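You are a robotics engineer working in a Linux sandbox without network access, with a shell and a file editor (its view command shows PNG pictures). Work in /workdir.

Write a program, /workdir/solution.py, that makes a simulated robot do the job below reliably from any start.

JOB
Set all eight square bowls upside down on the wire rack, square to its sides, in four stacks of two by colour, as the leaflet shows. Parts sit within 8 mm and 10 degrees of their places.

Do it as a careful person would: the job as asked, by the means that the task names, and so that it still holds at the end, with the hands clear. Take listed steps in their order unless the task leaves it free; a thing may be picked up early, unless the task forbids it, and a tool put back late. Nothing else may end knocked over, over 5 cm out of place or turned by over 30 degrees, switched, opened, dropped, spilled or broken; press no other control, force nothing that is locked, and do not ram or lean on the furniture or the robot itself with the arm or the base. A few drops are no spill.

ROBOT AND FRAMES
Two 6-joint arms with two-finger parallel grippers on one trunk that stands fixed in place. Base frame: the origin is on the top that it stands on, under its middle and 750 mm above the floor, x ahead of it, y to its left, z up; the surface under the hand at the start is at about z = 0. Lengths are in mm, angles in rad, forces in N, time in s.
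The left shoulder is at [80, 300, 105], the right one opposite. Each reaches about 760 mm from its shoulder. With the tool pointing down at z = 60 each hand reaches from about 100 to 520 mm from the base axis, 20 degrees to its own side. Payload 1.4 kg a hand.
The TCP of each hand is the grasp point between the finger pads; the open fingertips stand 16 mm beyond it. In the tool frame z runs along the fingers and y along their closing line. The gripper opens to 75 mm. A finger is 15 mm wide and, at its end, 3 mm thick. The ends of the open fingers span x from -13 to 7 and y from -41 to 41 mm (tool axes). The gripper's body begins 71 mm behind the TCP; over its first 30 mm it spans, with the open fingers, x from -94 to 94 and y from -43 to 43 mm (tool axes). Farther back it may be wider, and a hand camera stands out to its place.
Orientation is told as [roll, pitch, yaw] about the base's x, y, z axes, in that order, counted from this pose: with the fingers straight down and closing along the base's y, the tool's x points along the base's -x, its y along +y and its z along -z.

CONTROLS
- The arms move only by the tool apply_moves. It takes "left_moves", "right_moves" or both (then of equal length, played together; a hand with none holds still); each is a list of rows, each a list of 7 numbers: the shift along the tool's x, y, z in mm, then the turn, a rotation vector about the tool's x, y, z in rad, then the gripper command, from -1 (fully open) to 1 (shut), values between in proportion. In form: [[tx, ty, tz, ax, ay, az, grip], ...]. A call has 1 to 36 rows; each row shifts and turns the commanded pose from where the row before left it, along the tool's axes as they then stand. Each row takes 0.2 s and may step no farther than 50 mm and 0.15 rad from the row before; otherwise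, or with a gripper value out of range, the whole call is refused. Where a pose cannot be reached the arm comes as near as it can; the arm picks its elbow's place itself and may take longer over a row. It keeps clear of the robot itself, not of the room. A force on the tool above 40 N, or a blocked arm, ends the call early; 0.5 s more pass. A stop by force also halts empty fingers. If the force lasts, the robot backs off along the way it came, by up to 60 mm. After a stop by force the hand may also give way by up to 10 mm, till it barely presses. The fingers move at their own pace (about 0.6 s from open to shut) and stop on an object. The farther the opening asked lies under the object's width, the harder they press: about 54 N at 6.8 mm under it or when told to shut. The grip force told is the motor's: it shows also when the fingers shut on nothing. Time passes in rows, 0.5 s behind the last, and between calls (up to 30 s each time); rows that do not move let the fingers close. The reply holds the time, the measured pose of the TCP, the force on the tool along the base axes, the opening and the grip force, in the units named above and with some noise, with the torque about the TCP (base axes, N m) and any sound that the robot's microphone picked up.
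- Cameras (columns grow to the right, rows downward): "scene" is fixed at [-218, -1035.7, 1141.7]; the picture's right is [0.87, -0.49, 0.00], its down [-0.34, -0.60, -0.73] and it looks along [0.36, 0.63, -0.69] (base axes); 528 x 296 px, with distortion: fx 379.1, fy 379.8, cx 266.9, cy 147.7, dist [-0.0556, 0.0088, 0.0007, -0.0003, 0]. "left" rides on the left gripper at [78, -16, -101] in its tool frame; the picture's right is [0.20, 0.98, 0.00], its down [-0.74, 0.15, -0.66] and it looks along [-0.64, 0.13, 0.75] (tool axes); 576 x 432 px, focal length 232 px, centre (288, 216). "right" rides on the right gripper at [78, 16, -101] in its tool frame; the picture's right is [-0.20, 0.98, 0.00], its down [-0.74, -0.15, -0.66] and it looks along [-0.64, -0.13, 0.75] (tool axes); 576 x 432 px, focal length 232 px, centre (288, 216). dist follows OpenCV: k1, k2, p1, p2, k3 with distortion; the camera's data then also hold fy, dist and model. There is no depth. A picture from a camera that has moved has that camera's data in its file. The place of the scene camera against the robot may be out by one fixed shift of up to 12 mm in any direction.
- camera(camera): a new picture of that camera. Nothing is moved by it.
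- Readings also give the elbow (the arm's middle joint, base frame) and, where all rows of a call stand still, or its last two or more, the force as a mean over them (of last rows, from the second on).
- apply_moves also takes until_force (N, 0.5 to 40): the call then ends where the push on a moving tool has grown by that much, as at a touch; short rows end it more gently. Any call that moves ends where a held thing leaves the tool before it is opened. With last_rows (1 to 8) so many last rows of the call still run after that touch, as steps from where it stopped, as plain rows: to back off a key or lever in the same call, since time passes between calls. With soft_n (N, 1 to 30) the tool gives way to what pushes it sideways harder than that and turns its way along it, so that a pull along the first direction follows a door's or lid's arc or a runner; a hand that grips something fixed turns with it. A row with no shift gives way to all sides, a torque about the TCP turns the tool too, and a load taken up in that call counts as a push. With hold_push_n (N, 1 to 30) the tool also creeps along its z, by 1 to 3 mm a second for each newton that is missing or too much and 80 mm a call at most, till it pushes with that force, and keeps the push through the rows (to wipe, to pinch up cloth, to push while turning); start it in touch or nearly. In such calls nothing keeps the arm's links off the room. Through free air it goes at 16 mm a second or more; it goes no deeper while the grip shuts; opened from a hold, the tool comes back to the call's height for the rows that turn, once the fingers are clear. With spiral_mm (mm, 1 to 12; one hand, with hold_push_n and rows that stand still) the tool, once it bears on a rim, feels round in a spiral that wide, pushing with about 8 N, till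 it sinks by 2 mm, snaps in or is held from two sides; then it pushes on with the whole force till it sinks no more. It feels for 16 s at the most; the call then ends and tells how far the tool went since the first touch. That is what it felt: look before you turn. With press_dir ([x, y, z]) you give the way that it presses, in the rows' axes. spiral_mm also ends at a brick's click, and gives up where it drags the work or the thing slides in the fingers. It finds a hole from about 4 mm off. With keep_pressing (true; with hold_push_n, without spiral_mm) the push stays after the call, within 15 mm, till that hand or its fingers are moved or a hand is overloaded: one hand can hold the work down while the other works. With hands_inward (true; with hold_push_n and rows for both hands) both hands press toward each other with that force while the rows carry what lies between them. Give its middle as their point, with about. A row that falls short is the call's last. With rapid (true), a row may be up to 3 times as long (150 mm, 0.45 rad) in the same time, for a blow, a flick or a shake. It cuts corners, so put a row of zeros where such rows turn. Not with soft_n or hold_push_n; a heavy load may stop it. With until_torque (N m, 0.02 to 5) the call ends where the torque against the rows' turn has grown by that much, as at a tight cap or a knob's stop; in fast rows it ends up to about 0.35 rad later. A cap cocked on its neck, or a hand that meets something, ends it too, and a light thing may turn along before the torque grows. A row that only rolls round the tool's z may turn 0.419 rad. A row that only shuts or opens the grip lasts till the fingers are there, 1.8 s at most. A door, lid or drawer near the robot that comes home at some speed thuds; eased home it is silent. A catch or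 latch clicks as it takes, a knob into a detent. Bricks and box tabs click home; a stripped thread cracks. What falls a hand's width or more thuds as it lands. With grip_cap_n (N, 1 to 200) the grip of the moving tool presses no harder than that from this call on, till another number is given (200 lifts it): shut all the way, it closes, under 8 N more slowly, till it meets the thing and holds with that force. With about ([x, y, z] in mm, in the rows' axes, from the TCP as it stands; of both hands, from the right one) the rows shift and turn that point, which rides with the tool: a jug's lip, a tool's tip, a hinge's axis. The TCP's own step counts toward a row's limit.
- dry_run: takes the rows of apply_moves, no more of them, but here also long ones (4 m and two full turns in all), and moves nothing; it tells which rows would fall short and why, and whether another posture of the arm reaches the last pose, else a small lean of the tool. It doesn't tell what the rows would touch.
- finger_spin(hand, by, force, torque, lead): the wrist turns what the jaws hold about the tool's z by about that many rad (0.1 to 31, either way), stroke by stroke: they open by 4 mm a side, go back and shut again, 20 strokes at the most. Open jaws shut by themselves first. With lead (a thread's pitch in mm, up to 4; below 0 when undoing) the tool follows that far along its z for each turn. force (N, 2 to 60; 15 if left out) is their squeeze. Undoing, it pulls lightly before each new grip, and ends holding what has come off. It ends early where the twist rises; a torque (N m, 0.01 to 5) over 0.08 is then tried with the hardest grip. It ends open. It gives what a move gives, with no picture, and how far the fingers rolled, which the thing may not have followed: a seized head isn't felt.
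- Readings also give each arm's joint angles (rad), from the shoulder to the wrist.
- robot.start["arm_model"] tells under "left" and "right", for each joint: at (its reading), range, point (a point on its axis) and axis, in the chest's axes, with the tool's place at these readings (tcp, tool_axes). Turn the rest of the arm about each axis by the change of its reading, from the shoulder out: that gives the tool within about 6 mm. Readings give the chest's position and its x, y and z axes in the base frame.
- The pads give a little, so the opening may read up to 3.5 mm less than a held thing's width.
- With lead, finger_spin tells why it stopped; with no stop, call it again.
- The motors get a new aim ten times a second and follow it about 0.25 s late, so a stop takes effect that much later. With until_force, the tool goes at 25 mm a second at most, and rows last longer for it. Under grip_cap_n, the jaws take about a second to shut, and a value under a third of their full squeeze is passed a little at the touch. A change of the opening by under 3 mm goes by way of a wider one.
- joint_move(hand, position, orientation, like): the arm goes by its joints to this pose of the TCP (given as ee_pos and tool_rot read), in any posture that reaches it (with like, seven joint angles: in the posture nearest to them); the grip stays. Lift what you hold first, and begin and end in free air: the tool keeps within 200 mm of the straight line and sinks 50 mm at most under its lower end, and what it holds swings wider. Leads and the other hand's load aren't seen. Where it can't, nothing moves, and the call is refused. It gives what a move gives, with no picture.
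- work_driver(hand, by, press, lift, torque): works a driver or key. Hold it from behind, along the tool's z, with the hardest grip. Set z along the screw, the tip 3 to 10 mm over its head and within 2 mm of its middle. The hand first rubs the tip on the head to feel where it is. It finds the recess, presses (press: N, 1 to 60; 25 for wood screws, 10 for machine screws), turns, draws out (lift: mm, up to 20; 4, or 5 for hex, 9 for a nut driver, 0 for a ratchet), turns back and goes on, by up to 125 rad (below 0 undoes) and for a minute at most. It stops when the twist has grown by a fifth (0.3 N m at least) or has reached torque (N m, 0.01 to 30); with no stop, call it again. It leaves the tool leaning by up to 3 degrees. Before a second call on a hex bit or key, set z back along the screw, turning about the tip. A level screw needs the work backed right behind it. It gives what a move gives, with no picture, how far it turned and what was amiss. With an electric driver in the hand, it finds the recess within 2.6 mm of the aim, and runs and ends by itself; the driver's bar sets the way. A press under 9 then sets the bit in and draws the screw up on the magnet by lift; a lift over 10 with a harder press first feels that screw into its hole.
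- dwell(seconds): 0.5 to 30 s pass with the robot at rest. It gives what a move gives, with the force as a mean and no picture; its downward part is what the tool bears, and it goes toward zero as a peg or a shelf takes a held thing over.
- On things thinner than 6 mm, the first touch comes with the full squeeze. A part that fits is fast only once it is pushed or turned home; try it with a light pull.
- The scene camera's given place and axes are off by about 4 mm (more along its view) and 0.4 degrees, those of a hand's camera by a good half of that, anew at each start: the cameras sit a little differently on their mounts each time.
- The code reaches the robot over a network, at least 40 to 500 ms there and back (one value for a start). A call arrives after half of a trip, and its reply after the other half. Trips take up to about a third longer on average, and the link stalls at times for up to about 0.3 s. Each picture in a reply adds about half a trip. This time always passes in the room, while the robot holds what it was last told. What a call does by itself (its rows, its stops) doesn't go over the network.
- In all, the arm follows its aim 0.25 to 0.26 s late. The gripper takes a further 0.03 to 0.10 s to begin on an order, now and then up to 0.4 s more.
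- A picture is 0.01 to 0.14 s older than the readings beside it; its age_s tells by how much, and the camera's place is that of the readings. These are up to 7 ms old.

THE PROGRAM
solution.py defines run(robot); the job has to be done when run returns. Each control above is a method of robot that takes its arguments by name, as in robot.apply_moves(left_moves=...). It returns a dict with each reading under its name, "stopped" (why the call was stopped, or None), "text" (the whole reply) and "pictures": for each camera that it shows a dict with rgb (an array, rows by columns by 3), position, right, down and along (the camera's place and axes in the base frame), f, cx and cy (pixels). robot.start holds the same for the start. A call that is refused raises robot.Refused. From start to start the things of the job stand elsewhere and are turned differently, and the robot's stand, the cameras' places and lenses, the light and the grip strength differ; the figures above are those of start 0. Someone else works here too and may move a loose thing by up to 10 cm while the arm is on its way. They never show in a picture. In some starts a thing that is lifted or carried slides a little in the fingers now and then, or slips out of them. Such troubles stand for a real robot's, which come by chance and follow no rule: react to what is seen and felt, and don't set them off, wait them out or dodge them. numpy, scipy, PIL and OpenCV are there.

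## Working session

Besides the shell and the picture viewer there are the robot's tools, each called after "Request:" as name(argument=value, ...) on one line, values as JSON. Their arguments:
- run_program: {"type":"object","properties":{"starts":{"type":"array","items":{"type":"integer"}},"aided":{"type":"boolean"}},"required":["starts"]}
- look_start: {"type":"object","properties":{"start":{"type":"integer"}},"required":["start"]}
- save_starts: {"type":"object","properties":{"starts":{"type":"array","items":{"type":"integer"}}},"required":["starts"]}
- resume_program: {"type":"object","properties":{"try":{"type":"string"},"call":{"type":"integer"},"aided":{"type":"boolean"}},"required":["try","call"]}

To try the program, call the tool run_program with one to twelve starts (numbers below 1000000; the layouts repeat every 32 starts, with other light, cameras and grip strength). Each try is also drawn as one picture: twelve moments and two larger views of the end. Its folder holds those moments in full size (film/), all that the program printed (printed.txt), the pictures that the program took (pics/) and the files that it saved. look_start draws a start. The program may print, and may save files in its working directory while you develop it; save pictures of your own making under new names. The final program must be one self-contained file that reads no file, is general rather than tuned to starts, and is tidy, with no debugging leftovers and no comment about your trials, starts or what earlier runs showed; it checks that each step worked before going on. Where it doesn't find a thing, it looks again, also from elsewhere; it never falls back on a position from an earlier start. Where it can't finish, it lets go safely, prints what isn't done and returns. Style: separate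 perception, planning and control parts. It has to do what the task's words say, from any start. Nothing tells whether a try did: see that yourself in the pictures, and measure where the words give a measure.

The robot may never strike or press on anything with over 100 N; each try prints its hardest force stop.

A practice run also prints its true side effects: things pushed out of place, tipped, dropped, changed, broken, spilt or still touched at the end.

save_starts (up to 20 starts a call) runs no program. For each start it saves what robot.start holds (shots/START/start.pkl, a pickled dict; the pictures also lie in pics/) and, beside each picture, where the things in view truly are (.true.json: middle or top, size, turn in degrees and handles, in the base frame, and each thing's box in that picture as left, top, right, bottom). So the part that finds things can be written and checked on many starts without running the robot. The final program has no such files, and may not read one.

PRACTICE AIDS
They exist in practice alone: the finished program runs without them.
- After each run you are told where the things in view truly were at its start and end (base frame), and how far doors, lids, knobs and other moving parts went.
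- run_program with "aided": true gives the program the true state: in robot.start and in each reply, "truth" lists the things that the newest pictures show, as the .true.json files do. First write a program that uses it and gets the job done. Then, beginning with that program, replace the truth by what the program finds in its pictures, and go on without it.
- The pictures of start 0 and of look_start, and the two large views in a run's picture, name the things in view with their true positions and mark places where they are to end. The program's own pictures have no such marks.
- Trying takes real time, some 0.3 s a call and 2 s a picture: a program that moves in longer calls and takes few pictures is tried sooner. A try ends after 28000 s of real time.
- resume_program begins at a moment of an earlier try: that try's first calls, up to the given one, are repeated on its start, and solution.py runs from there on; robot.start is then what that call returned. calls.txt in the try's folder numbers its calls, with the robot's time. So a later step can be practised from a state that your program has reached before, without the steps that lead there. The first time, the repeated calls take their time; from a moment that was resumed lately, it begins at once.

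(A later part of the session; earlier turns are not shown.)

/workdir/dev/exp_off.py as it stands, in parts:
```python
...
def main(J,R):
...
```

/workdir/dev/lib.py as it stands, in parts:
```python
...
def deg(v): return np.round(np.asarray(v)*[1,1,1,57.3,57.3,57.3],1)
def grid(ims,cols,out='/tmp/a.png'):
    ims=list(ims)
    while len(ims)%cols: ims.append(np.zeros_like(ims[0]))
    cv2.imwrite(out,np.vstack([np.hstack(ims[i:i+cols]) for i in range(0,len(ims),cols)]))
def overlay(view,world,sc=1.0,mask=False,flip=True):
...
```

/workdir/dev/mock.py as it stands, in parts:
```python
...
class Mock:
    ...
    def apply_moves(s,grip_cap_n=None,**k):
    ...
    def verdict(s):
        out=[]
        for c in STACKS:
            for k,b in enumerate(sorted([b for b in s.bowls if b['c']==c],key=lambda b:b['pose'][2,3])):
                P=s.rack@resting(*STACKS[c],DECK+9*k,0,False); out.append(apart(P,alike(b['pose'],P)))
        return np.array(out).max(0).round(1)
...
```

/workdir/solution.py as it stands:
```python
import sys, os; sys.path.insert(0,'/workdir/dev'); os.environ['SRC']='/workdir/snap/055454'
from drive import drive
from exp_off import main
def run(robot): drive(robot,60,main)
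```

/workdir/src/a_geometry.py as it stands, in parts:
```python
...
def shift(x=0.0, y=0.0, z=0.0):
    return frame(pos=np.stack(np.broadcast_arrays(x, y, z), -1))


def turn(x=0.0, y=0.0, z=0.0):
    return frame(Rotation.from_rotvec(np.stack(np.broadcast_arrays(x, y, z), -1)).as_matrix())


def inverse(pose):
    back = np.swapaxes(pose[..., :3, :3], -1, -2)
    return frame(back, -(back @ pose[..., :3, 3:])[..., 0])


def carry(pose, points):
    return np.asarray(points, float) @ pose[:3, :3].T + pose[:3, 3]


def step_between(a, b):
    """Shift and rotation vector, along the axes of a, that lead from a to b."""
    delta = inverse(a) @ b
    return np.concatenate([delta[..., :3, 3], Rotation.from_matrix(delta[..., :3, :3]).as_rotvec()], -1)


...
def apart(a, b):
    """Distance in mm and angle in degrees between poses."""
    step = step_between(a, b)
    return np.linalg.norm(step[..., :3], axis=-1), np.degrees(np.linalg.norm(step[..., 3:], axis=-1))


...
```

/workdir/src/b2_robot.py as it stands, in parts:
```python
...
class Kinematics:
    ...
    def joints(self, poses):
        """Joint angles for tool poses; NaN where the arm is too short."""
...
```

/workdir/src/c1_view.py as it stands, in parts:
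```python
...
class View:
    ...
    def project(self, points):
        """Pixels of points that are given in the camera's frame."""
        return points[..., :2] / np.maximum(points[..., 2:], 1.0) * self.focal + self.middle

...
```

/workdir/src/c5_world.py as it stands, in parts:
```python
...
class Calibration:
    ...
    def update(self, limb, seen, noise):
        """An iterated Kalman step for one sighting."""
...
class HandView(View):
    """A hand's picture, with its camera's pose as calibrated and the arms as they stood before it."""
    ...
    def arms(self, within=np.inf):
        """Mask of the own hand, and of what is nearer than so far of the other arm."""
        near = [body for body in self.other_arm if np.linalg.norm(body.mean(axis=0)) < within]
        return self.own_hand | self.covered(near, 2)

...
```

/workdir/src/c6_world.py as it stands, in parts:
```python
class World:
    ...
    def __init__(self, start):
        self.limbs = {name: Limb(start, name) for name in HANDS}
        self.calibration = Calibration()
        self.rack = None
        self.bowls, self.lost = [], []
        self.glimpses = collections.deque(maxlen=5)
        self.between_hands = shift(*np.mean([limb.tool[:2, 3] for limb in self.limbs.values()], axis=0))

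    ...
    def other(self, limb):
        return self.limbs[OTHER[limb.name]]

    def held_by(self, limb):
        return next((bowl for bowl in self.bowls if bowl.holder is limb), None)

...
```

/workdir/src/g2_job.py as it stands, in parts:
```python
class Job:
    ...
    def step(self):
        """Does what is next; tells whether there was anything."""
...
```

```bash
cd /workdir; cat dev/drive.py dev/lib.py dev/mock.py dev/snap.sh dev/see.py dev/data.py dev/holds.py
```

```text
from lib import *
import lib, traceback
class Logged:
    def __init__(s,robot):
        s._r=robot; s.start=robot.start; s.Refused=robot.Refused; s.n=0; s.clock=0; s.truth=robot.start.get('truth'); s.out=open('trace.txt','w',buffering=1); s.pic=None; s.last=robot.start
    def say(s,*a): s.out.write(f'{s.n:3d} {s.clock:6.1f} '+' '.join(map(str,a))+'\n')
    def __getattr__(s,name):
        f=getattr(s._r,name)
        def g(**k):
            s.n+=1; r=f(**k)
            if name=='camera': s.truth=r.get('truth'); s.pic=r['pictures'][k['camera']]; return r
            s.clock=r['clock']; s.last=r
            odd=[l for l in r['text'].split('\n') if l.split(':')[0] not in ('clock','chest position','chest axes') and not l.startswith(('left_','right_')) and 'allow a turn' not in l and l.strip()]
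            if r['stopped'] or odd: s.say('!!',name,r['stopped'],odd)
            return r
        return g
def rel_truth(R,W,b):
    if not R.truth or W.rack is None: return ''
    rk=[t for t in R.truth if 'rack' in t['name']]
    if rk: R.rack=shift(*rk[0]['centre'][:2])@turn(z=np.radians(rk[0]['yaw']+90))
    if not hasattr(R,'rack'): return ''
    p=(inverse(W.rack)@b.pose); ts=[t for t in R.truth if 'square' in t['name']]
    if not ts: return 'no truth'
    t=min(ts,key=lambda t:np.linalg.norm(carry(inverse(R.rack),t['centre'])-p[:3,3])); c=carry(inverse(R.rack),t['centre'])
    return f"est {p[:3,3].round(1)} tilt {np.degrees(np.arccos(np.clip(p[2,2],-1,1))):.0f} err {(p[:3,3]-c).round(1)} ttilt {t['tilt']}"
def drive(robot,stop_after=None,main=None):
    R=Logged(robot); J=Job(R); W=J.world; os.makedirs('views',exist_ok=True)
    lib.print=lambda *a: (R.say('PRINT',*a),print(R.n,*a))
    def name(x): return getattr(x,'name',None) or getattr(x,'colour','')
    def wrap(o,n,before=None,after=None):
        f=getattr(o,n)
        def g(*a,**k):
            if before: before(*a)
            r=f(*a,**k)
            if after: after(r,*a)
            return r
        setattr(o,n,g)
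    count=[0]
    for n in ('take','hand_over','set_down','stack','search','inspect','recover'):
        wrap(J,n,lambda *a,n=n: R.say('==',n,*map(name,a)))
    def snap(v,limb):
        W2=copy.copy(W); W2.__dict__={k:x for k,x in W.__dict__.items() if not callable(x)}
        pickle.dump((W2,limb.name,R.pic,R.truth),open(f'views/{R.n:04d}.pkl','wb'))
    wrap(J,'view',after=snap)
    def racked(ok,v,limb,*a): 
        R.say('  rack',limb.name,ok,f'{W.last_fit.matched:.3f} seen {W.last_fit.seen:.2f}',deg(step_between(v.p0,v.pose)),W.calibration.state[36:].round(2)) if hasattr(W,'last_fit') else 0
    wrap(W,'sight_rack',lambda v,*a: setattr(v,'p0',v.pose),racked)
    def tracked(r,v,limb,b):
        if r is not None or hasattr(b,'last_fit'):
            f=getattr(b,'last_fit',None)
            R.say('  trk',limb.name,b.colour,r,f'm {f.matched:.2f} s {f.seen:.2f}' if f else '',rel_truth(R,W,b),('inhand',deg(step_between(b.grasp.held,inverse(b.local))).tolist(),'w',b.holder.width) if b.holder else b.support)
    wrap(W,'track',lambda v,l,b: b.__dict__.pop('last_fit',0),tracked)
    wrap(W,'discover',after=lambda b,v,limb,c: b and R.say('  new',limb.name,c,f'm {b.last_fit.matched:.2f} s {b.last_fit.seen:.2f}',rel_truth(R,W,b)))
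    for limb,arm in J.arms.items():
        wrap(arm,'grip',after=lambda r,o,F=0,limb=limb: R.say('  grip',limb.name,o,limb.width,R.last[limb.name+'_grasp_force'],R.last[limb.name+'_contact_force']))
        wrap(arm,'settle',lambda g,w,limb=limb: setattr(R,'s0',(R.n,np.round(apart(limb.tool,g),1))),lambda r,g,w,limb=limb: R.say('  settle',limb.name,R.n-R.s0[0],R.s0[1],np.round(apart(limb.tool,g),1)))
    if stop_after: J.MOST_STEPS=stop_after
    try: main(J,R) if main else J.run()
    except Exception: R.say(traceback.format_exc()); print(traceback.format_exc()[-600:])
    R.say('cal',np.degrees(W.calibration.state[:6]).round(1),W.calibration.state[6:9].round(1),np.degrees(W.calibration.state[18:24]).round(1),W.calibration.state[24:27].round(1))
import glob, pickle, json, sys, time, os
for _f in sorted(glob.glob(os.environ.get('SRC','/workdir/src')+'/*.py')):
    exec(compile(open(_f).read(), _f, 'exec'), globals())
np.set_printoptions(precision=3, suppress=True, linewidth=170)
def shot(i): return pickle.load(open(f'/workdir/shots/{i}/start.pkl','rb'))
def truth(i): return json.load(open(f'/workdir/shots/{i}/pics/000_scene.true.json'))['things']
def deg(v): return np.round(np.asarray(v)*[1,1,1,57.3,57.3,57.3],1)
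def grid(ims,cols,out='/tmp/a.png'):
    ims=list(ims)
    while len(ims)%cols: ims.append(np.zeros_like(ims[0]))
    cv2.imwrite(out,np.vstack([np.hstack(ims[i:i+cols]) for i in range(0,len(ims),cols)]))
def overlay(view,world,sc=1.0,mask=False,flip=True):
    im=cv2.resize((255*(view.rgb[...,::-1].clip(0,255)/255)**.8).astype('u1'),None,fx=sc,fy=sc,interpolation=cv2.INTER_CUBIC)
    def dot(q,c):
        if abs(q).max()<2000: cv2.circle(im,tuple(np.round((q+.5)*sc-.5).astype(int)),1 if sc>2 else 0,c,-1)
    if mask:
        m=cv2.resize(view.hidden,None,fx=sc,fy=sc,interpolation=cv2.INTER_NEAREST); im[(m>0)&(cv2.erode(m,np.ones((3,3)))==0)]=(255,255,0)
    if world.rack is not None:
        X=inverse(view.pose)@world.rack
        for a,c,r in rack_lines(inverse(X)[:3,3]):
            p=carry(X,np.linspace(a,c,30)); p=p[p[:,2]>20]
            for q in view.project(p): dot(q,(0,0,255) if r==0 else (0,255,255))
    for b in world.bowls:
        X=inverse(view.pose)@b.pose
        if X[2,3]>55:
            for q in bowl_outline(view,X,80)[1]: dot(q,(255,0,255))
    return im[::-1,::-1].copy() if flip else im
"""crude offline robot for logic tests"""
from lib import *
RGB={'pink':(215,125,125),'yellow':(215,170,50),'green':(95,190,40),'blue':(70,135,190)}
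class Mock:
    class Refused(Exception): pass
    def __init__(s,i,seed=0,trouble=0.0):
        s.rng=np.random.default_rng(seed+i); st=shot(i); s.trouble=trouble
        s.told={h:Kinematics(st,h) for h in HANDS}
        s.true={h:s.told[h].corrected(Calibration.ARM*s.rng.standard_normal(18)*np.r_[.3,.3,.3,1,1,1,[.6]*12]) for h in HANDS}
        s.q={h:Limb(st,h).joints for h in HANDS}; s.cmd=dict(s.q); s.w={h:75. for h in HANDS}; s.g={h:75. for h in HANDS}
        s.mount={h:Limb(st,h).told_mount for h in HANDS}
        t=truth(i); cols=['yellow']*2+['pink']*2+['green']*2+['blue']*2
        s.rack=shift(*[x for x in t if 'rack' in x['name']][0]['centre'][:2])
        s.bowls=[dict(c=c,pose=resting(*x['centre'][:2],0,np.radians(x['yaw']),True),by={}) for c,x in zip(cols,[x for x in t if 'square' in x['name']])]
        s.time=0; s.calls=0; s.pics=0; s.least=99; s.events=[]
        s.start=dict(st); s.start.update(s.reply()); s.start['pictures']={h:s.picture(h) for h in HANDS}
    def tool(s,h): return s.true[h].pose(s.q[h])
    def reply(s,stopped=None):
        r=dict(stopped=stopped,text="",clock=s.time,left_grasp_force=0,right_grasp_force=0,left_contact_force=[0,0,0],right_contact_force=[0,0,0])
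        for h in HANDS:
            p=s.told[h].pose(s.q[h]); r[h+'_ee_pos']=p[:3,3]; r[h+'_tool_rot']=Rotation.from_matrix(p[:3,:3]@TOOL_DOWN).as_euler('xyz'); r[h+'_grip_width']=s.w[h]; r[h+'_joint angles']=[0]*7
        return r
    def picture(s,h):
        eye=inverse(s.tool(h)@s.mount[h]); items=[]; K=2
        def px(p): return np.round(((p[:,:2]/p[:,2:]*232+[288,216])*K-.5).clip(-9000,9000)*8).astype(np.int32)
        def body(p,c):
            p=carry(eye,p); d=np.linalg.norm(p.mean(0)); p=p[p[:,2]>10]
            if len(p)>2: items.append((d,cv2.convexHull(px(p)),c))
        for b in s.bowls: body(carry(b['pose'],BOWL_SHAPE),RGB[b['c']])
        for bar in RACK_BARS:
            ax=np.argmax(bar[1]-bar[0]); m=np.linspace(bar[0,ax],bar[1,ax],6)
            for a,b in zip(m,m[1:]):
                c=bar.copy(); c[:,ax]=a,b; body(carry(s.rack,lattice(*c.T)),(120,120,120))
        for a,b in RACK_WIRES:
            m=np.linspace(a,b,4)
            for u,v in zip(m,m[1:]):
                n=len(items); body(carry(s.rack,np.vstack([u+lattice(*[(-1,1)]*3),v+lattice(*[(-1,1)]*3)])),(130,130,130))
                if len(items)>n: items[-1]=(items[-1][0]+70,)+items[-1][1:]
        for g in HANDS:
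            for p in hand_bodies(s.w[g]): body(carry(s.tool(g),p),(30,30,30))
        im=np.full((432*K,576*K,3),190,np.uint8)
        for d,hull,c in sorted(items,key=lambda x:-x[0]): cv2.fillConvexPoly(im,hull,c,shift=3)
        im=cv2.resize(im,(576,432),interpolation=cv2.INTER_AREA); P=s.told[h].pose(s.q[h])@s.mount[h]
        return dict(rgb=im,f=232.,cx=288.,cy=216.,position=P[:3,3],right=P[:3,0],down=P[:3,1],along=P[:3,2])
    def camera(s,camera): s.pics+=1; return dict(pictures={camera:s.picture(camera)})
    def joint_move(s,hand,position,orientation,like):
        s.calls+=1; s.time+=.8; s.cmd[hand]=s.told[hand].joints(frame(Rotation.from_euler('xyz',orientation).as_matrix()@TOOL_DOWN,position)); return s.reply()
    def fall(s,b,scatter=0):
        p=b['pose']; up=p[2,2]>0; xy=p[:2,3]+scatter*s.rng.standard_normal(2); e=p[:2,np.argmin(abs(p[2,:2]))]; yaw=np.arctan2(e[1],e[0])
        if scatter>10: up=s.rng.random()<.5
        for _ in range(200):
            loc=carry(inverse(s.rack),[*xy,0])[:2]; sup=DECK if (abs(loc)<RACK_HALF-[0,20]).all() and p[2,3]>DECK else 0.
            near=[o for o in s.bowls if o is not b and abs(o['pose'][2,3]-22-sup)<15 and np.abs(carry(inverse(o['pose']),[*xy,0])[:2]).max()<92]
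            if near and np.linalg.norm(near[0]['pose'][:2,3]-xy)<12 and (near[0]['pose'][2,2]>0)==up: b['pose']=shift(z=9)@near[0]['pose']; return
            if not near and (sup or (abs(loc)>RACK_HALF+50).any() or not scatter): break
            if not scatter: s.events.append('set on other'); break
            xy=xy+8*s.rng.standard_normal(2)
        if not scatter and abs(p[2,3]-22-sup)>6: s.events.append(f'release height {p[2,3]-22-sup:.1f}')
        b['pose']=resting(*xy,sup,yaw,up)
    def apply_moves(s,grip_cap_n=None,**k):
        (name,rows),=k.items(); h=name[:-6]; s.calls+=1; s.time+=.5; assert 1<=len(rows)<=36
        for row in rows:
            row=np.array(row); s.time+=.2
            if not (np.linalg.norm(row[:3])<=50 and np.linalg.norm(row[3:6])<=.15): raise s.Refused(f'row {row}')
            c=s.told[h].joints(stepped(s.told[h].pose(s.cmd[h]),row[:6]))
            if s.told[h].slack(c)<-.001: s.events.append('out of reach'); return s.reply('out of reach')
            s.cmd[h]=c; play=np.array([4,5,11,10,8,5])*1e-3; before=s.tool(h); s.q[h]=np.clip(s.q[h],c-play,c+play); T=s.tool(h)
            g=37.5*(1-row[6]); held=[b for b in s.bowls if h in b['by']]
            for b in held:
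                b['pose']=T@b['by'][h]
                if s.rng.random()<s.trouble*apart(before,T)[0]/3000 and len(b['by'])==1:
                    if s.rng.random()<.5:
                        b['by'][h]=turn(y=s.rng.normal(0,.1))@shift(s.rng.normal(0,2),0,0)@b['by'][h]; s.events.append('slide')
                    else:
                        b['by']={}; s.fall(b,5 if T[2,3]<100 or s.rng.random()<.4 else 40); s.w[h]=g; s.events.append('drop'); return s.reply('the held thing left')
            if g>s.g[h]+1:
                s.w[h]=g
                for b in held:
                    del b['by'][h]
                    if not b['by']: s.fall(b)
            elif g<s.g[h]-1:
                s.w[h]=g
                for b in s.bowls:
                    L=inverse(b['pose'])@T; tip=carry(L,[4,0,15])
                    if g<10 and 38<np.abs(L[:2,3]).max()<51 and 8<L[2,3]<28: b['by'][h]=inverse(L); s.w[h]=3.6
                    if 55<g<70 and np.hypot(*tip[:2])<9 and -11<tip[2]<0:
                        b['by'][h]=inverse(shift(0,0,-9-tip[2])@L); s.w[h]=72.5; s.events.append(('cup',tip.round(1))) if abs(tip[2]+6.5)>3.5 else 0
            s.g[h]=g
            m,r=s.true[h].balls(s.q[h],hand_balls(h,s.w[h])); o=OTHER[h]; m2,r2=s.true[o].balls(s.q[o],hand_balls(o,s.w[o]))
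            gs=[rack_distance(m,s.rack)-r,ball_distance(m,m2,r2)-r,m[:,2]-r,*[bowl_distance(m[:21],b['pose'])-r[:21] for b in s.bowls if not b['by']]]
            gap=min(g.min() for g in gs)
            if gap<3 and os.environ.get('V'): k=int(np.argmin([g.min() for g in gs])); print(f'   {s.time:.0f} tight',h,round(gap,1),'thing',k,'ball',gs[k].argmin(),m[gs[k].argmin()].round(),s.q[h].round(2))
            for b in held:
                if b['by'] and abs(b['pose'][2,2])<.95: gap=min(gap,rack_distance(carry(b['pose'],BOWL_SHAPE),s.rack).min())
            s.least=min(s.least,gap)
        return s.reply()
    def verdict(s):
        out=[]
        for c in STACKS:
            for k,b in enumerate(sorted([b for b in s.bowls if b['c']==c],key=lambda b:b['pose'][2,3])):
                P=s.rack@resting(*STACKS[c],DECK+9*k,0,False); out.append(apart(P,alike(b['pose'],P)))
        return np.array(out).max(0).round(1)
if __name__=='__main__':
    import lib; lib.EDGE_LOSS=-.25
    tr=float(os.environ.get('TR',0))
    for i in map(int,sys.argv[1:]):
        m=Mock(i,int(os.environ.get('SEED',0)),tr); t=time.time(); J=Job(m)
        if os.environ.get('V'):
            for n in ('take','hand_over','set_down','stack','search','inspect'):
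                def wrap(f,n=n):
                    def g(*a): print(f'{m.time:.0f}',n,[getattr(x,'name',None) or getattr(x,'colour','') for x in a]); return f(*a)
                    return g
                setattr(J,n,wrap(getattr(J,n)))
            def rec(f=J.recover):
                W=J.world
                for b in W.bowls:
                    if W.on_rack(b) and not b.placed: print('    astray',b.colour,(inverse(W.rack)@b.pose)[:3,3].round(1),b.pose[2,2].round(3))
                f()
            J.recover=rec
        J.run(); print('==',i,m.verdict(),f'robot {m.time:.0f}s calls {m.calls} pics {m.pics} cpu {time.time()-t:.0f} least {m.least:.1f}',m.events,flush=True)
# usage: sh dev/snap.sh [steps]  -> dev solution.py running a snapshot of src with logging
d=/workdir/snap/$(date +%H%M%S); mkdir -p $d; cp /workdir/src/*.py $d/
cat > /workdir/solution.py <<X
import sys, os; sys.path.insert(0,'/workdir/dev'); os.environ['SRC']='$d'
from drive import drive
def run(robot): drive(robot,${1:-60})
X
from lib import *
import lib
def load(run,n):
    d=(glob.glob(f'/workdir/runs/{run}*/views/{n:04d}.pkl')+glob.glob(f'/workdir/runs/{run}*/views/{n:03d}.pkl'))[0]
    W,h,pic,tr=pickle.load(open(d,'rb')); l=W.limbs[h]; v=W.view(l,pic); return W,l,v,tr
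def crop(v,X,im,sc,size=130):
    c=v.project(X[:3,3]); c=(c+.5)*sc
    return cv2.getRectSubPix(im,(int(2*size*sc),int(1.6*size*sc)),tuple(map(float,c)))[::-1,::-1].copy()
"""cache of logged views: camera pose (rack-fitted where the run did), world snapshot, true bowls in the world's frame"""
from see import *
import re
def cache(run):
    d=glob.glob(f'/workdir/runs/{run}*')[0]; f=d+'/cache.pkl'
    if os.path.exists(f): return pickle.load(open(f,'rb'))
    racked={int(l.split()[0]) for l in open(d+'/trace.txt') if re.search(r' rack \w+ True',l)}
    out=[]; rk=None
    for p in sorted(glob.glob(d+'/views/*.pkl')):
        n=int(os.path.basename(p)[:-4]); W,l,v,tr=load(os.path.basename(d),n)
        if n in racked: W.sight_rack(v,l) or W.sight_rack(v,l,True)
        for t in tr or []:
            if 'rack' in t['name']: rk=shift(*t['centre'][:2])@turn(z=np.radians(t['yaw']+90))
        if W.rack is None or rk is None: continue
        G=W.rack@inverse(rk); tb=[]
        for t in tr:
            if 'square' in t['name']:
                tb.append((G@shift(*t['centre'])@turn(z=np.radians(t['yaw']))@(UPSIDE_DOWN if t['tilt']>90 else np.eye(4)),t['tilt'],t))
        out.append(dict(run=os.path.basename(d),n=n,W=W,hand=l.name,pose=v.pose,on_rack=v.on_rack,true=tb))
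    pickle.dump(out,open(f,'wb')); return out
def view_of(e):
    pic=pickle.load(open((glob.glob(f"/workdir/runs/{e['run']}/views/{e['n']:04d}.pkl")+glob.glob(f"/workdir/runs/{e['run']}/views/{e['n']:03d}.pkl"))[0],'rb'))[2]; l=e['W'].limbs[e['hand']]
    v=View(pic,l.white); v.pose=e['pose']; v.on_rack=e['on_rack']
    if v.on_rack: v.doubt=World.CAMERA
    return v,l
def colour_at(v,X):
    return max(COLOURS,key=lambda c:bowl_share(v,X,c))
import sys,re,glob
for run in sys.argv[1:]:
  for d in sorted(glob.glob(f'/workdir/runs/{run}*')):
    print(d[-10:]); cur={}; 
    for l in open(d+'/trace.txt'):
        w=l.split()
        if len(w)<4 or not w[0].isdigit(): continue
        n,t=int(w[0]),float(w[1])
        if w[2]=='grip':
            h,o,wd=w[3],float(w[4]),float(w[5])
            if o in (0.,63.) or 55<o<74 or o<5: cur[h]=[t,f"{n} {h[0]} {'P' if o<10 else 'B'} w{wd} f{float(w[6]):.0f}:"]
            elif h in cur: print(' ',cur.pop(h)[1],'| open')
        if w[2]=='trk' and 'inhand' in l and w[3] in cur:
            v=eval(l[l.index("('inhand'"):])
            if (v[3]>10)==('B' in cur[w[3]][1]): cur[w[3]][1]+=f" +{t-cur[w[3]][0]:.0f}s w{v[3]} ({v[1][0]:.0f},{v[1][2]:.0f},{v[1][4]:.0f}°)"
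        if 'left the tool' in l and w[2]=='!!':
            h='left' if '(left' in l else 'right'
            if h in cur: c=cur.pop(h); print(' ',c[1],f'| DROP +{t-c[0]:.0f}s','thud' in l)
```

```bash
cd /workdir; cat > dev/drive.py <<'E'
from lib import *
import lib, traceback
class Logged:
    def __init__(s,robot):
        s._r=robot; s.start=robot.start; s.Refused=robot.Refused; s.n=0; s.clock=0; s.truth=robot.start.get('truth'); s.out=open('trace.txt','w',buffering=1); s.pic=None; s.last=robot.start
        s.moves=open('moves.jsonl','w',buffering=1)
    def say(s,*a): s.out.write(f'{s.n:3d} {s.clock:6.1f} '+' '.join(map(str,a))+'\n')
    def __getattr__(s,name):
        f=getattr(s._r,name)
        def g(**k):
            s.n+=1; r=f(**k)
            if name=='camera': s.truth=r.get('truth'); s.pic=r['pictures'][k['camera']]; return r
            s.clock=r['clock']; s.last=r
            odd=[l for l in r['text'].split('\n') if l.split(':')[0] not in ('clock','chest position','chest axes') and not l.startswith(('left_','right_')) and 'allow a turn' not in l and l.strip()]
            if r['stopped'] or odd: s.say('!!',name,r['stopped'],odd)
            return r
        return g
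def rel_truth(R,W,b):
    if not R.truth or W.rack is None: return ''
    rk=[t for t in R.truth if 'rack' in t['name']]
    if rk: R.rack=shift(*rk[0]['centre'][:2])@turn(z=np.radians(rk[0]['yaw']+90))
    if 'rack' not in R.__dict__: return ''
    p=(inverse(W.rack)@b.pose); ts=[t for t in R.truth if 'square' in t['name']]
    if not ts: return 'no truth'
    t=min(ts,key=lambda t:np.linalg.norm(carry(inverse(R.rack),t['centre'])-p[:3,3])); c=carry(inverse(R.rack),t['centre'])
    return f"est {p[:3,3].round(1)} tilt {np.degrees(np.arccos(np.clip(p[2,2],-1,1))):.0f} err {(p[:3,3]-c).round(1)} ttilt {t['tilt']}"
def wrap(o,n,before=None,after=None):
    f=getattr(o,n)
    def g(*a,**k):
        if before: before(*a)
        r=f(*a,**k)
        if after: after(r,*a)
        return r
    setattr(o,n,g)
def clean(W):
    W2=copy.copy(W); W2.__dict__={k:x for k,x in W.__dict__.items() if not callable(x)}; W2.glimpses=collections.deque(maxlen=5); return W2
def drive(robot,stop_after=None,main=None,save=True):
    R=Logged(robot); J=Job(R); W=J.world; os.makedirs('views',exist_ok=True); S={}
    lib.print=lambda *a: (R.say('PRINT',*a),print(R.n,*a))
    def name(x): return getattr(x,'name',None) or getattr(x,'colour','')
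    for n in ('take','hand_over','set_down','stack','search','inspect','recover'):
        wrap(J,n,lambda *a,n=n: R.say('==',n,*map(name,a)))
    def snap(v,limb): pickle.dump((clean(W),limb.name,R.pic,R.truth),open(f'views/{R.n:04d}.pkl','wb'))
    if save: wrap(J,'view',after=snap)
    if not hasattr(lib,'_fr'): lib._fr=lib.fit_rack; lib._find=lib.find_rack
    def fr(*a): S['rack']=r=lib._fr(*a); return r
    def find(*a): S['rack']=r=lib._find(*a); return r
    lib.fit_rack,lib.find_rack=fr,find
    def racked(tag):
        def after(ok,v,*a):
            f=S.pop('rack',None)
            if f: R.say(' ',tag,v.limb.name,ok,f'{f.matched:.3f} seen {f.seen:.2f}',deg(step_between(S['p0'],v.pose)),W.calibration.state[36:].round(2))
        return after
    wrap(W,'sight_rack',lambda v,*a: S.update(p0=v.pose),racked('rack')); wrap(W,'rack_unchanged',lambda v,*a: S.update(p0=v.pose),racked('hover'))
    wrap(W,'fit',after=lambda f,*a: S.setdefault('fits',[]).append(f))
    wrap(W,'note_bowl',after=lambda r,v,b,f: S.update(noted=f))
    def tracked(r,v,b):
        fs=S.pop('fits',[]); f=S.pop('noted',None) or (max(fs,key=lambda f:f.matched) if fs else None)
        if r is not None or f:
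            R.say('  trk',v.limb.name,b.colour,r,f'm {f.matched:.2f} s {f.seen:.2f} n{len(fs)}' if f else '',rel_truth(R,W,b),('inhand',deg(step_between(b.grasp.held,inverse(b.local))).tolist(),'w',float(b.holder.width)) if b.holder else b.support)
    wrap(W,'track',lambda *a: (S.pop('fits',0),S.pop('noted',0)),tracked)
    wrap(W,'discover',after=lambda b,v,c: b and R.say('  new',v.limb.name,c,f'm {S["noted"].matched:.2f} s {S["noted"].seen:.2f}',rel_truth(R,W,b),b.support))
    for limb,arm in J.arms.items():
        wrap(arm,'grip',lambda o,arm=arm: S.update(o=arm.opening,t=R.clock),lambda r,o,limb=limb: o!=S['o'] and R.say('  grip',limb.name,o,limb.width,R.last[limb.name+'_grasp_force'],R.last[limb.name+'_contact_force'],f'{R.clock-S["t"]:.1f}s'))
        wrap(arm,'settle',lambda g,*w,limb=limb: S.update(s0=(R.n,np.round(apart(limb.tool,g),1))),lambda r,g,*w,limb=limb: R.say('  settle',limb.name,R.n-S['s0'][0],S['s0'][1],np.round(apart(limb.tool,g),1)))
        wrap(arm,'play',lambda c,limb=limb: S.update(q0=limb.joints),lambda r,c,limb=limb,arm=arm: R.moves.write(json.dumps(dict(n=R.n,t=R.clock,hand=limb.name,rows=len(c),q0=S['q0'].tolist(),cmd=np.array(c)[-3:].tolist(),q=limb.joints.tolist(),sag=arm.sag.tolist(),w=float(limb.width),held=W.held_by(limb) is not None,force=list(map(float,R.last[limb.name+'_contact_force']))))+'\n'))
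    if stop_after: J.MOST_STEPS=stop_after
    try: main(J,R) if main else J.run()
    except Exception: R.say(traceback.format_exc()); print(traceback.format_exc()[-900:])
    R.say('cal',np.degrees(W.calibration.state[:6]).round(1),W.calibration.state[6:9].round(1),np.degrees(W.calibration.state[18:24]).round(1),W.calibration.state[24:27].round(1))
    return J
E
cat > dev/see.py <<'E'
from lib import *
import lib
def load(run,n):
    d=(glob.glob(f'/workdir/runs/{run}*/views/{n:04d}.pkl')+glob.glob(f'{run}/views/{n:04d}.pkl'))[0]
    W,h,pic,tr=pickle.load(open(d,'rb')); l=W.limbs[h]
    W.__dict__.setdefault('glimpses',collections.deque(maxlen=5)); W.__dict__.setdefault('lost',[])
    for b in W.bowls: b.__dict__.setdefault('misses',0)
    return W,l,HandView(pic,l,W.other(l)),tr
def show(run,ns,cols=2,sc=1.0,over=True):
    ims=[]
    for n in ns:
        W,l,v,tr=load(run,n); im=overlay(v,W,sc) if over else cv2.resize(v.rgb[::-1,::-1,::-1].astype('u1'),None,fx=sc,fy=sc)
        cv2.putText(im,f'{n} {l.name}',(5,18),0,.6,(0,0,255),2); ims.append(im)
    grid(ims,cols)
def crop(v,X,im,sc,size=130):
    c=v.project(X[:3,3]); c=(c+.5)*sc
    return cv2.getRectSubPix(im,(int(2*size*sc),int(1.6*size*sc)),tuple(map(float,c)))[::-1,::-1].copy()
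if __name__=='__main__':
    ns=list(map(int,sys.argv[2:])); show(sys.argv[1],ns,1 if len(ns)==1 else 2 if len(ns)<5 else 3,2. if len(ns)==1 else 1.,not os.environ.get('RAW'))
E
python - <<'E'
import re
s=open('/workdir/dev/mock.py').read()
s=s.replace("def apply_moves(s,grip_cap_n=None,**k):","def apply_moves(s,grip_cap_n=None,rapid=False,**k):")
s=s.replace("np.linalg.norm(row[:3])<=50 and np.linalg.norm(row[3:6])<=.15","np.linalg.norm(row[:3])<=50*(1+2*rapid) and np.linalg.norm(row[3:6])<=.15*(1+2*rapid)")
s=s.replace("shift(z=9)@near","shift(z=10)@near").replace("DECK+9*k","DECK+10*k")
s=s.replace("abs(p[2,3]-22-sup)>6","abs(p[2,3]-22-sup-3)>5")
s=s.replace("""if 55<g<70 and np.hypot(*tip[:2])<9 and -11<tip[2]<0:
                        b['by'][h]=inverse(shift(0,0,-9-tip[2])@L); s.w[h]=72.5; s.events.append(('cup',tip.round(1))) if abs(tip[2]+6.5)>3.5 else 0""",
"""if 55<g<70 and np.hypot(*tip[:2])<9 and -11<tip[2]<2:
                        b['by'][h]=inverse(shift(0,0,-9-tip[2])@L); s.w[h]=73.1; s.events.append(('cup',tip.round(1))) if abs(tip[2]+5.5)>4.5 else 0""")
s=s[:s.index("if __name__")]+'''if __name__=='__main__':
    import lib; lib.EDGE_LOSS=-.25
    from drive import drive
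    tr=float(os.environ.get('TR',0))
    for i in map(int,sys.argv[1:]):
        d=f'/tmp/mock{i}'; os.system(f'rm -rf {d}; mkdir -p {d}'); os.chdir(d)
        m=Mock(i,int(os.environ.get('SEED',0)),tr); t=time.time(); drive(m,int(os.environ.get('STEPS',0)),save=bool(os.environ.get('SAVE')))
        print('==',i,m.verdict(),f'robot {m.time:.0f}s calls {m.calls} pics {m.pics} cpu {time.time()-t:.0f} least {m.least:.1f}',m.events,flush=True)
'''
open('/workdir/dev/mock.py','w').write(s)
E
cd dev; V=1 STEPS=8 timeout 550 python mock.py 0; cat /tmp/mock0/trace.txt | cut -c1-170 | tail -80
```

```text
.minimum(passing, 25) / 25 - efforts(taker.model.pose(transit)).sum(axis=-1) / 10 \
                                     ~~~~~~~^^^^^^^^^^^^^^^^^^^^^^^^^^^
  File "/workdir/src/e1_space.py", line 31, in efforts
    distances, angles = apart(poses[..., :-1, :, :], poses[..., 1:, :, :])
                        ~~~~~^^^^^^^^^^^^^^^^^^^^^^^^^^^^^^^^^^^^^^^^^^^^^
  File "/workdir/src/a_geometry.py", line 63, in apart
    step = step_between(a, b)
  File "/workdir/src/a_geometry.py", line 54, in step_between
    return np.concatenate([delta[..., :3, 3], Rotation.from_matrix(delta[..., :3, :3]).as_rotvec()], -1)
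                                              ~~~~~~~~~~~~~~~~~~~~^^^^^^^^^^^^^^^^^^^^
  File "scipy/spatial/transform/_rotation.pyx", line 1128, in scipy.spatial.transform._rotation.Rotation.from_matrix
ValueError: Expected `matrix` to have shape (3, 3) or (N, 3, 3), got (91, 4, 3, 3)

== 0 [532.5 180. ] robot 60s calls 25 pics 14 cpu 14 least 20.4 []
  6   10.1   rack left True 0.209 seen 0.87 [ 0.3  1.7  0.5  0.7 -0.3  0. ] [381.4  -42.11   0.  ]
  6   10.1   new left yellow m 1.00 s 0.61  0.0
  8   12.4   rack left True 0.177 seen 0.79 [ 2.6  1.4  1.  -0.3  0.1  0.8] [378.81 -42.05  -0.  ]
  8   12.4   trk left yellow True m 1.00 s 0.59 n1  0.0
  8   12.4   new left pink m 1.00 s 0.63  0.0
 10   14.7   rack left True 0.198 seen 0.84 [-0.1 -0.4 -0.4 -0.3 -0.3 -0.3] [378.66 -41.8    0.  ]
 10   14.7   new left blue m 1.00 s 0.78  0.0
 10   14.7   new left green m 1.00 s 0.61  0.0
 12   19.0   rack left True 0.211 seen 0.67 [-0.5  0.2  1.9 -0.6 -0.   0.1] [379.23 -42.06   0.  ]
 12   19.0   new left green m 0.97 s 0.72  0.0
 15   25.2   rack right True 0.202 seen 0.93 [-2.4 -2.2  4.7  0.5 -3.6 -1.1] [381.97 -39.78   0.01]
 15   25.2   trk right green True m 1.00 s 1.00 n1  0.0
 15   25.2   new right blue m 1.00 s 0.57  0.0
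 15   25.2   new right pink m 1.00 s 0.49  None
 17   27.9   rack right True 0.227 seen 0.87 [-1.  -0.7 -0.  -0.3 -0.4  0.1] [379.67 -40.55   0.  ]
 17   27.9   trk right green True m 1.00 s 0.52 n1  0.0
 17   27.9   trk right pink True m 1.00 s 0.47 n1  None
 17   27.9   trk right yellow True m 1.00 s 0.71 n1  0.0
 17   27.9   trk right green True m 0.89 s 1.00 n1  0.0
 19   30.2   rack right True 0.166 seen 0.75 [-1.   0.2  0.9 -0.4 -0.3 -0.5] [379.36 -40.81   0.  ]
 19   30.2   trk right pink True m 1.00 s 0.60 n1  0.0
 21   35.9   rack right True 0.208 seen 0.84 [ 0.6 -0.2  1.2 -0.5  0.  -0.1] [379.53 -40.54   0.  ]
 21   35.9   trk right yellow True m 1.00 s 0.76 n1  0.0
 21   35.9   trk right green True m 0.93 s 1.00 n1  0.0
 21   35.9 == search
 23   38.0   trk right green True m 1.00 s 0.82 n1  0.0
 23   38.0   trk right pink True m 1.00 s 0.74 n1  0.0
 26   44.8   trk left yellow True m 1.00 s 0.86 n1  0.0
 26   44.8   trk left green True m 1.00 s 1.00 n1  0.0
 29   50.0   trk right green True m 1.00 s 0.49 n1  0.0
 29   50.0   trk right blue True m 1.00 s 0.78 n1  0.0
 29   50.0   trk right pink True m 1.00 s 0.93 n1  0.0
 29   50.0   new right yellow m 1.00 s 0.89  0.0
 29   50.0 == take blue
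 31   52.6   grip left 36.0 36.0 0 [0, 0, 0] 0.7s
 33   54.7   trk left blue True m 1.00 s 0.61 n1  0.0
 34   56.2   settle left 0 [0.3 0.3] [0.3 0.3]
 35   56.2   trk left blue True m 1.00 s 0.97 n1  0.0
 36   57.3   settle left 0 [0. 0.] [0. 0.]
 37   58.0   grip left 0.0 3.6 0 [0, 0, 0] 0.7s
 39   59.7   trk left blue True m 1.00 s 0.88 n1  ('inhand', [-0.0, -0.0, 0.1, 0.1, -0.0, 0.0], 'w', 3.6)
 39   59.7 Traceback (most recent call last):
  File "/workdir/dev/drive.py", line 68, in drive
    try: main(J,R) if main else J.run()
                                ~~~~~^^
  File "/workdir/src/g2_job.py", line 287, in run
    if self.world.rack is None or not self.attempt(self.step):
                                      ~~~~~~~~~~~~^^^^^^^^^^^
  File "/workdir/src/g2_job.py", line 258, in attempt
    return action()
  File "/workdir/src/g2_job.py", line 231, in step
    self.pass_on(held[0])
    ~~~~~~~~~~~~^^^^^^^^^
  File "/workdir/src/g2_job.py", line 217, in pass_on
    self.hand_over(bowl.holder, bowl, *planner.hand_over(bowl.holder, bowl))
                                       ~~~~~~~~~~~~~~~~~^^^^^^^^^^^^^^^^^^^
  File "/workdir/src/e2_plans.py", line 285, in hand_over
    merit = merits(poses, quarters)
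  File "/workdir/src/e2_plans.py", line 274, in merits
    + np.minimum(passing, 25) / 25 - efforts(taker.model.pose(transit)).sum(axis=-1) / 10 \
                                     ~~~~~~~^^^^^^^^^^^^^^^^^^^^^^^^^^^
  File "/workdir/src/e1_space.py", line 31, in efforts
    distances, angles = apart(poses[..., :-1, :, :], poses[..., 1:, :, :])
                        ~~~~~^^^^^^^^^^^^^^^^^^^^^^^^^^^^^^^^^^^^^^^^^^^^^
  File "/workdir/src/a_geometry.py", line 63, in apart
    step = step_between(a, b)
  File "/workdir/src/a_geometry.py", line 54, in step_between
    return np.concatenate([delta[..., :3, 3], Rotation.from_matrix(delta[..., :3, :3]).as_rotvec()], -1)
                                              ~~~~~~~~~~~~~~~~~~~~^^^^^^^^^^^^^^^^^^^^
  File "scipy/spatial/transform/_rotation.pyx", line 1128, in scipy.spatial.transform._rotation.Rotation.from_matrix
ValueError: Expected `matrix` to have shape (3, 3) or (N, 3, 3), got (91, 4, 3, 3)

 39   59.7 cal [ 0.1 -0.2  0.5 -0.1 -1.   0.6] [ 0.3  1.5 -1.3] [ 0.2  0.3  0.7  2.1 -1.4  0.5] [-0.3 -1.4 -1. ]
```

```bash
cd /workdir; python - <<'E'
p='src/a_geometry.py'; s=open(p).read()
s=s.replace('''    step = step_between(a, b)
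    return np.linalg.norm(step[..., :3], axis=-1), np.degrees(np.linalg.norm(step[..., 3:], axis=-1))
''','''    cosine = ((a[..., :3, :3] * b[..., :3, :3]).sum(axis=(-2, -1)) - 1) / 2
    return np.linalg.norm(a[..., :3, 3] - b[..., :3, 3], axis=-1), np.degrees(np.arccos(np.clip(cosine, -1, 1)))
''')
open(p,'w').write(s)
E
cd dev; V=1 timeout 550 python mock.py 0 | tail -30; cat /tmp/mock0/trace.txt | cut -c1-170 | grep -v "trk.*True" | sed -n '18,110p'
```

```text
310 all eight bowls are in their places
== 0 [2.3 0.3] robot 508s calls 212 pics 98 cpu 44 least 9.1 []
 29   50.0 == take blue
 31   52.6   grip left 36.0 36.0 0 [0, 0, 0] 0.7s
 34   56.2   settle left 0 [0.3 0.3] [0.3 0.3]
 36   57.3   settle left 0 [0. 0.] [0. 0.]
 37   58.0   grip left 0.0 3.6 0 [0, 0, 0] 0.7s
 39   59.7 == hand_over left blue  
 44   70.4   settle right 0 [1.9 0.4] [1.9 0.4]
 47   72.2   grip right 67.0 73.1 0 [0, 0, 0] 0.7s
 48   72.9   grip left 36.0 36.0 0 [0, 0, 0] 0.7s
 48   72.9 == stack right blue  
 50   76.6   hover right True 0.236 seen 0.28 [-0.1 -0.6 -0.1 -0.2  0.   0.1] [379.42 -40.45   0.  ]
 51   78.3   settle right 0 [0.7 0.1] [0.7 0.1]
 52   79.0   grip right 75.0 75.0 0 [0, 0, 0] 0.7s
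 53   80.7 == inspect
 55   83.2   rack right True 0.178 seen 0.77 [ 0.1  0.1 -0.2 -0.1 -0.1 -0. ] [379.45 -40.41   0.  ]
 57   90.5   rack left True 0.189 seen 0.66 [-0.1  0.1  0.2  0.1  0.1 -0. ] [379.43 -40.34   0.  ]
 57   90.5 == take pink
 59   94.9   grip right 36.0 36.0 0 [0, 0, 0] 0.7s
 62  100.5   settle right 0 [1. 0.] [1. 0.]
 64  101.6   settle right 0 [0.5 0.1] [0.5 0.1]
 65  102.3   grip right 0.0 3.6 0 [0, 0, 0] 0.7s
 67  104.0 == hand_over right pink  
 70  111.0   grip left 75.0 75.0 0 [0, 0, 0] 0.7s
 74  117.3   settle left 1 [2.2 0.4] [0. 0.]
 77  119.1   grip left 67.0 73.1 0 [0, 0, 0] 0.7s
 78  119.8   grip right 36.0 36.0 0 [0, 0, 0] 0.7s
 78  119.8 == stack left pink  
 80  126.5   hover left True 0.207 seen 0.22 [ 0.2  0.4 -0.1 -0.3  0.  -0. ] [379.23 -40.19   0.  ]
 81  128.2   settle left 0 [1.4 0.1] [1.4 0.1]
 82  128.9   grip left 75.0 75.0 0 [0, 0, 0] 0.7s
 83  130.6 == inspect
 85  133.1   rack left True 0.229 seen 0.59 [ 0.4  0.5  0.2  0.  -0.  -0.1] [379.21 -40.24   0.  ]
 87  138.2   rack right True 0.201 seen 0.53 [ 0.   0.3  0.4 -0.   0.  -0.1] [379.24 -40.28   0.  ]
 87  138.2 == take green
 89  143.0   grip left 36.0 36.0 0 [0, 0, 0] 0.7s
 92  147.2   settle left 0 [0.6 0.1] [0.6 0.1]
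 94  148.3   settle left 0 [0. 0.] [0. 0.]
 95  149.0   grip left 0.0 3.6 0 [0, 0, 0] 0.7s
 97  150.7 == hand_over left green  
100  157.9   grip right 75.0 75.0 0 [0, 0, 0] 0.7s
103  162.1   settle right 0 [1.6 0.4] [1.6 0.4]
106  163.9   grip right 67.0 73.1 0 [0, 0, 0] 0.7s
107  164.6   grip left 36.0 36.0 0 [0, 0, 0] 0.7s
107  164.6 == stack right green  
109  170.3   hover right True 0.232 seen 0.34 [-0.2 -0.1  0.1 -0.1 -0.   0. ] [379.14 -40.26   0.  ]
110  172.0   settle right 0 [1.4 0.3] [1.4 0.3]
111  172.7   grip right 75.0 75.0 0 [0, 0, 0] 0.7s
112  174.4 == inspect
114  176.9   rack right True 0.131 seen 0.52 [-0.6  0.4  0.1 -0.1 -0.   0. ] [379.16 -40.24   0.  ]
116  179.4   rack left True 0.165 seen 0.45 [-0.6 -0.7  0.5 -0.4  0.  -0.1] [379.28 -40.16   0.  ]
116  179.4 == take yellow
118  184.4   grip right 36.0 36.0 0 [0, 0, 0] 0.7s
121  190.4   settle right 0 [0. 0.] [0. 0.]
123  191.5   settle right 0 [0. 0.] [0. 0.]
124  192.2   grip right 0.0 3.6 0 [0, 0, 0] 0.7s
126  193.9 == hand_over right yellow  
129  200.1   grip left 75.0 75.0 0 [0, 0, 0] 0.7s
133  205.4   settle left 1 [2.9 0.5] [0. 0.]
136  207.2   grip left 67.0 73.1 0 [0, 0, 0] 0.7s
137  207.9   grip right 36.0 36.0 0 [0, 0, 0] 0.7s
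137  207.9 == stack left yellow  
139  214.2   hover left True 0.204 seen 0.26 [ 0.   0.2  0.3 -0.1  0.   0.1] [379.18 -40.05   0.  ]
140  215.9   settle left 0 [1.4 0.5] [1.4 0.5]
141  216.6   grip left 75.0 75.0 0 [0, 0, 0] 0.7s
142  218.3 == inspect
144  222.0   rack left True 0.101 seen 0.41 [-0.2  0.6  0.4 -0.   0.1  0. ] [379.12 -40.05   0.  ]
146  228.3   rack right True 0.145 seen 0.40 [-0.  -0.1  0.3  0.   0.  -0. ] [379.08 -40.21   0.  ]
146  228.3 == take blue
150  237.4   settle right 0 [1.3 0.4] [1.3 0.4]
152  238.5   settle right 0 [0. 0.] [0. 0.]
153  239.2   grip right 0.0 3.6 0 [0, 0, 0] 0.7s
155  240.9 == set_down right blue
159  250.0   grip right 36.0 36.0 0 [0, 0, 0] 0.7s
161  251.7 == take blue
163  257.7   grip left 36.0 36.0 0 [0, 0, 0] 0.7s
166  264.3   settle left 0 [0.8 0.2] [0.8 0.2]
168  265.4   settle left 0 [0. 0.] [0. 0.]
169  266.1   grip left 0.0 3.6 0 [0, 0, 0] 0.7s
171  267.8 == hand_over left blue  
174  274.4   grip right 75.0 75.0 0 [0, 0, 0] 0.7s
177  280.6   settle right 0 [0.8 0.1] [0.8 0.1]
180  282.4   grip right 67.0 73.1 0 [0, 0, 0] 0.7s
181  283.1   grip left 36.0 36.0 0 [0, 0, 0] 0.7s
181  283.1 == stack right blue  
183  289.2   hover right True 0.140 seen 0.16 [-0.1 -0.5  0.  -0.1 -0.   0. ] [379.09 -40.19   0.  ]
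184  290.9   settle right 0 [1.8 0.5] [1.8 0.5]
185  291.6   grip right 75.0 75.0 0 [0, 0, 0] 0.7s
186  293.3 == inspect
188  296.6   rack right True 0.146 seen 0.40 [ 0.8 -0.2  0.1 -0.1 -0.1  0. ] [378.98 -40.15   0.  ]
190  303.9   rack left True 0.162 seen 0.27 [-0.3  0.1  0.4 -0.1  0.  -0. ] [379.04 -40.14   0.  ]
190  303.9 == take pink
194  314.0   settle left 0 [1.4 0.3] [1.4 0.3]
196  315.1   settle left 0 [0.3 0.1] [0.3 0.1]
```

```bash
cd /workdir; sh dev/snap.sh 45; cat solution.py
```

```text
import sys, os; sys.path.insert(0,'/workdir/dev'); os.environ['SRC']='/workdir/snap/062747'
from drive import drive
def run(robot): drive(robot,45)
```

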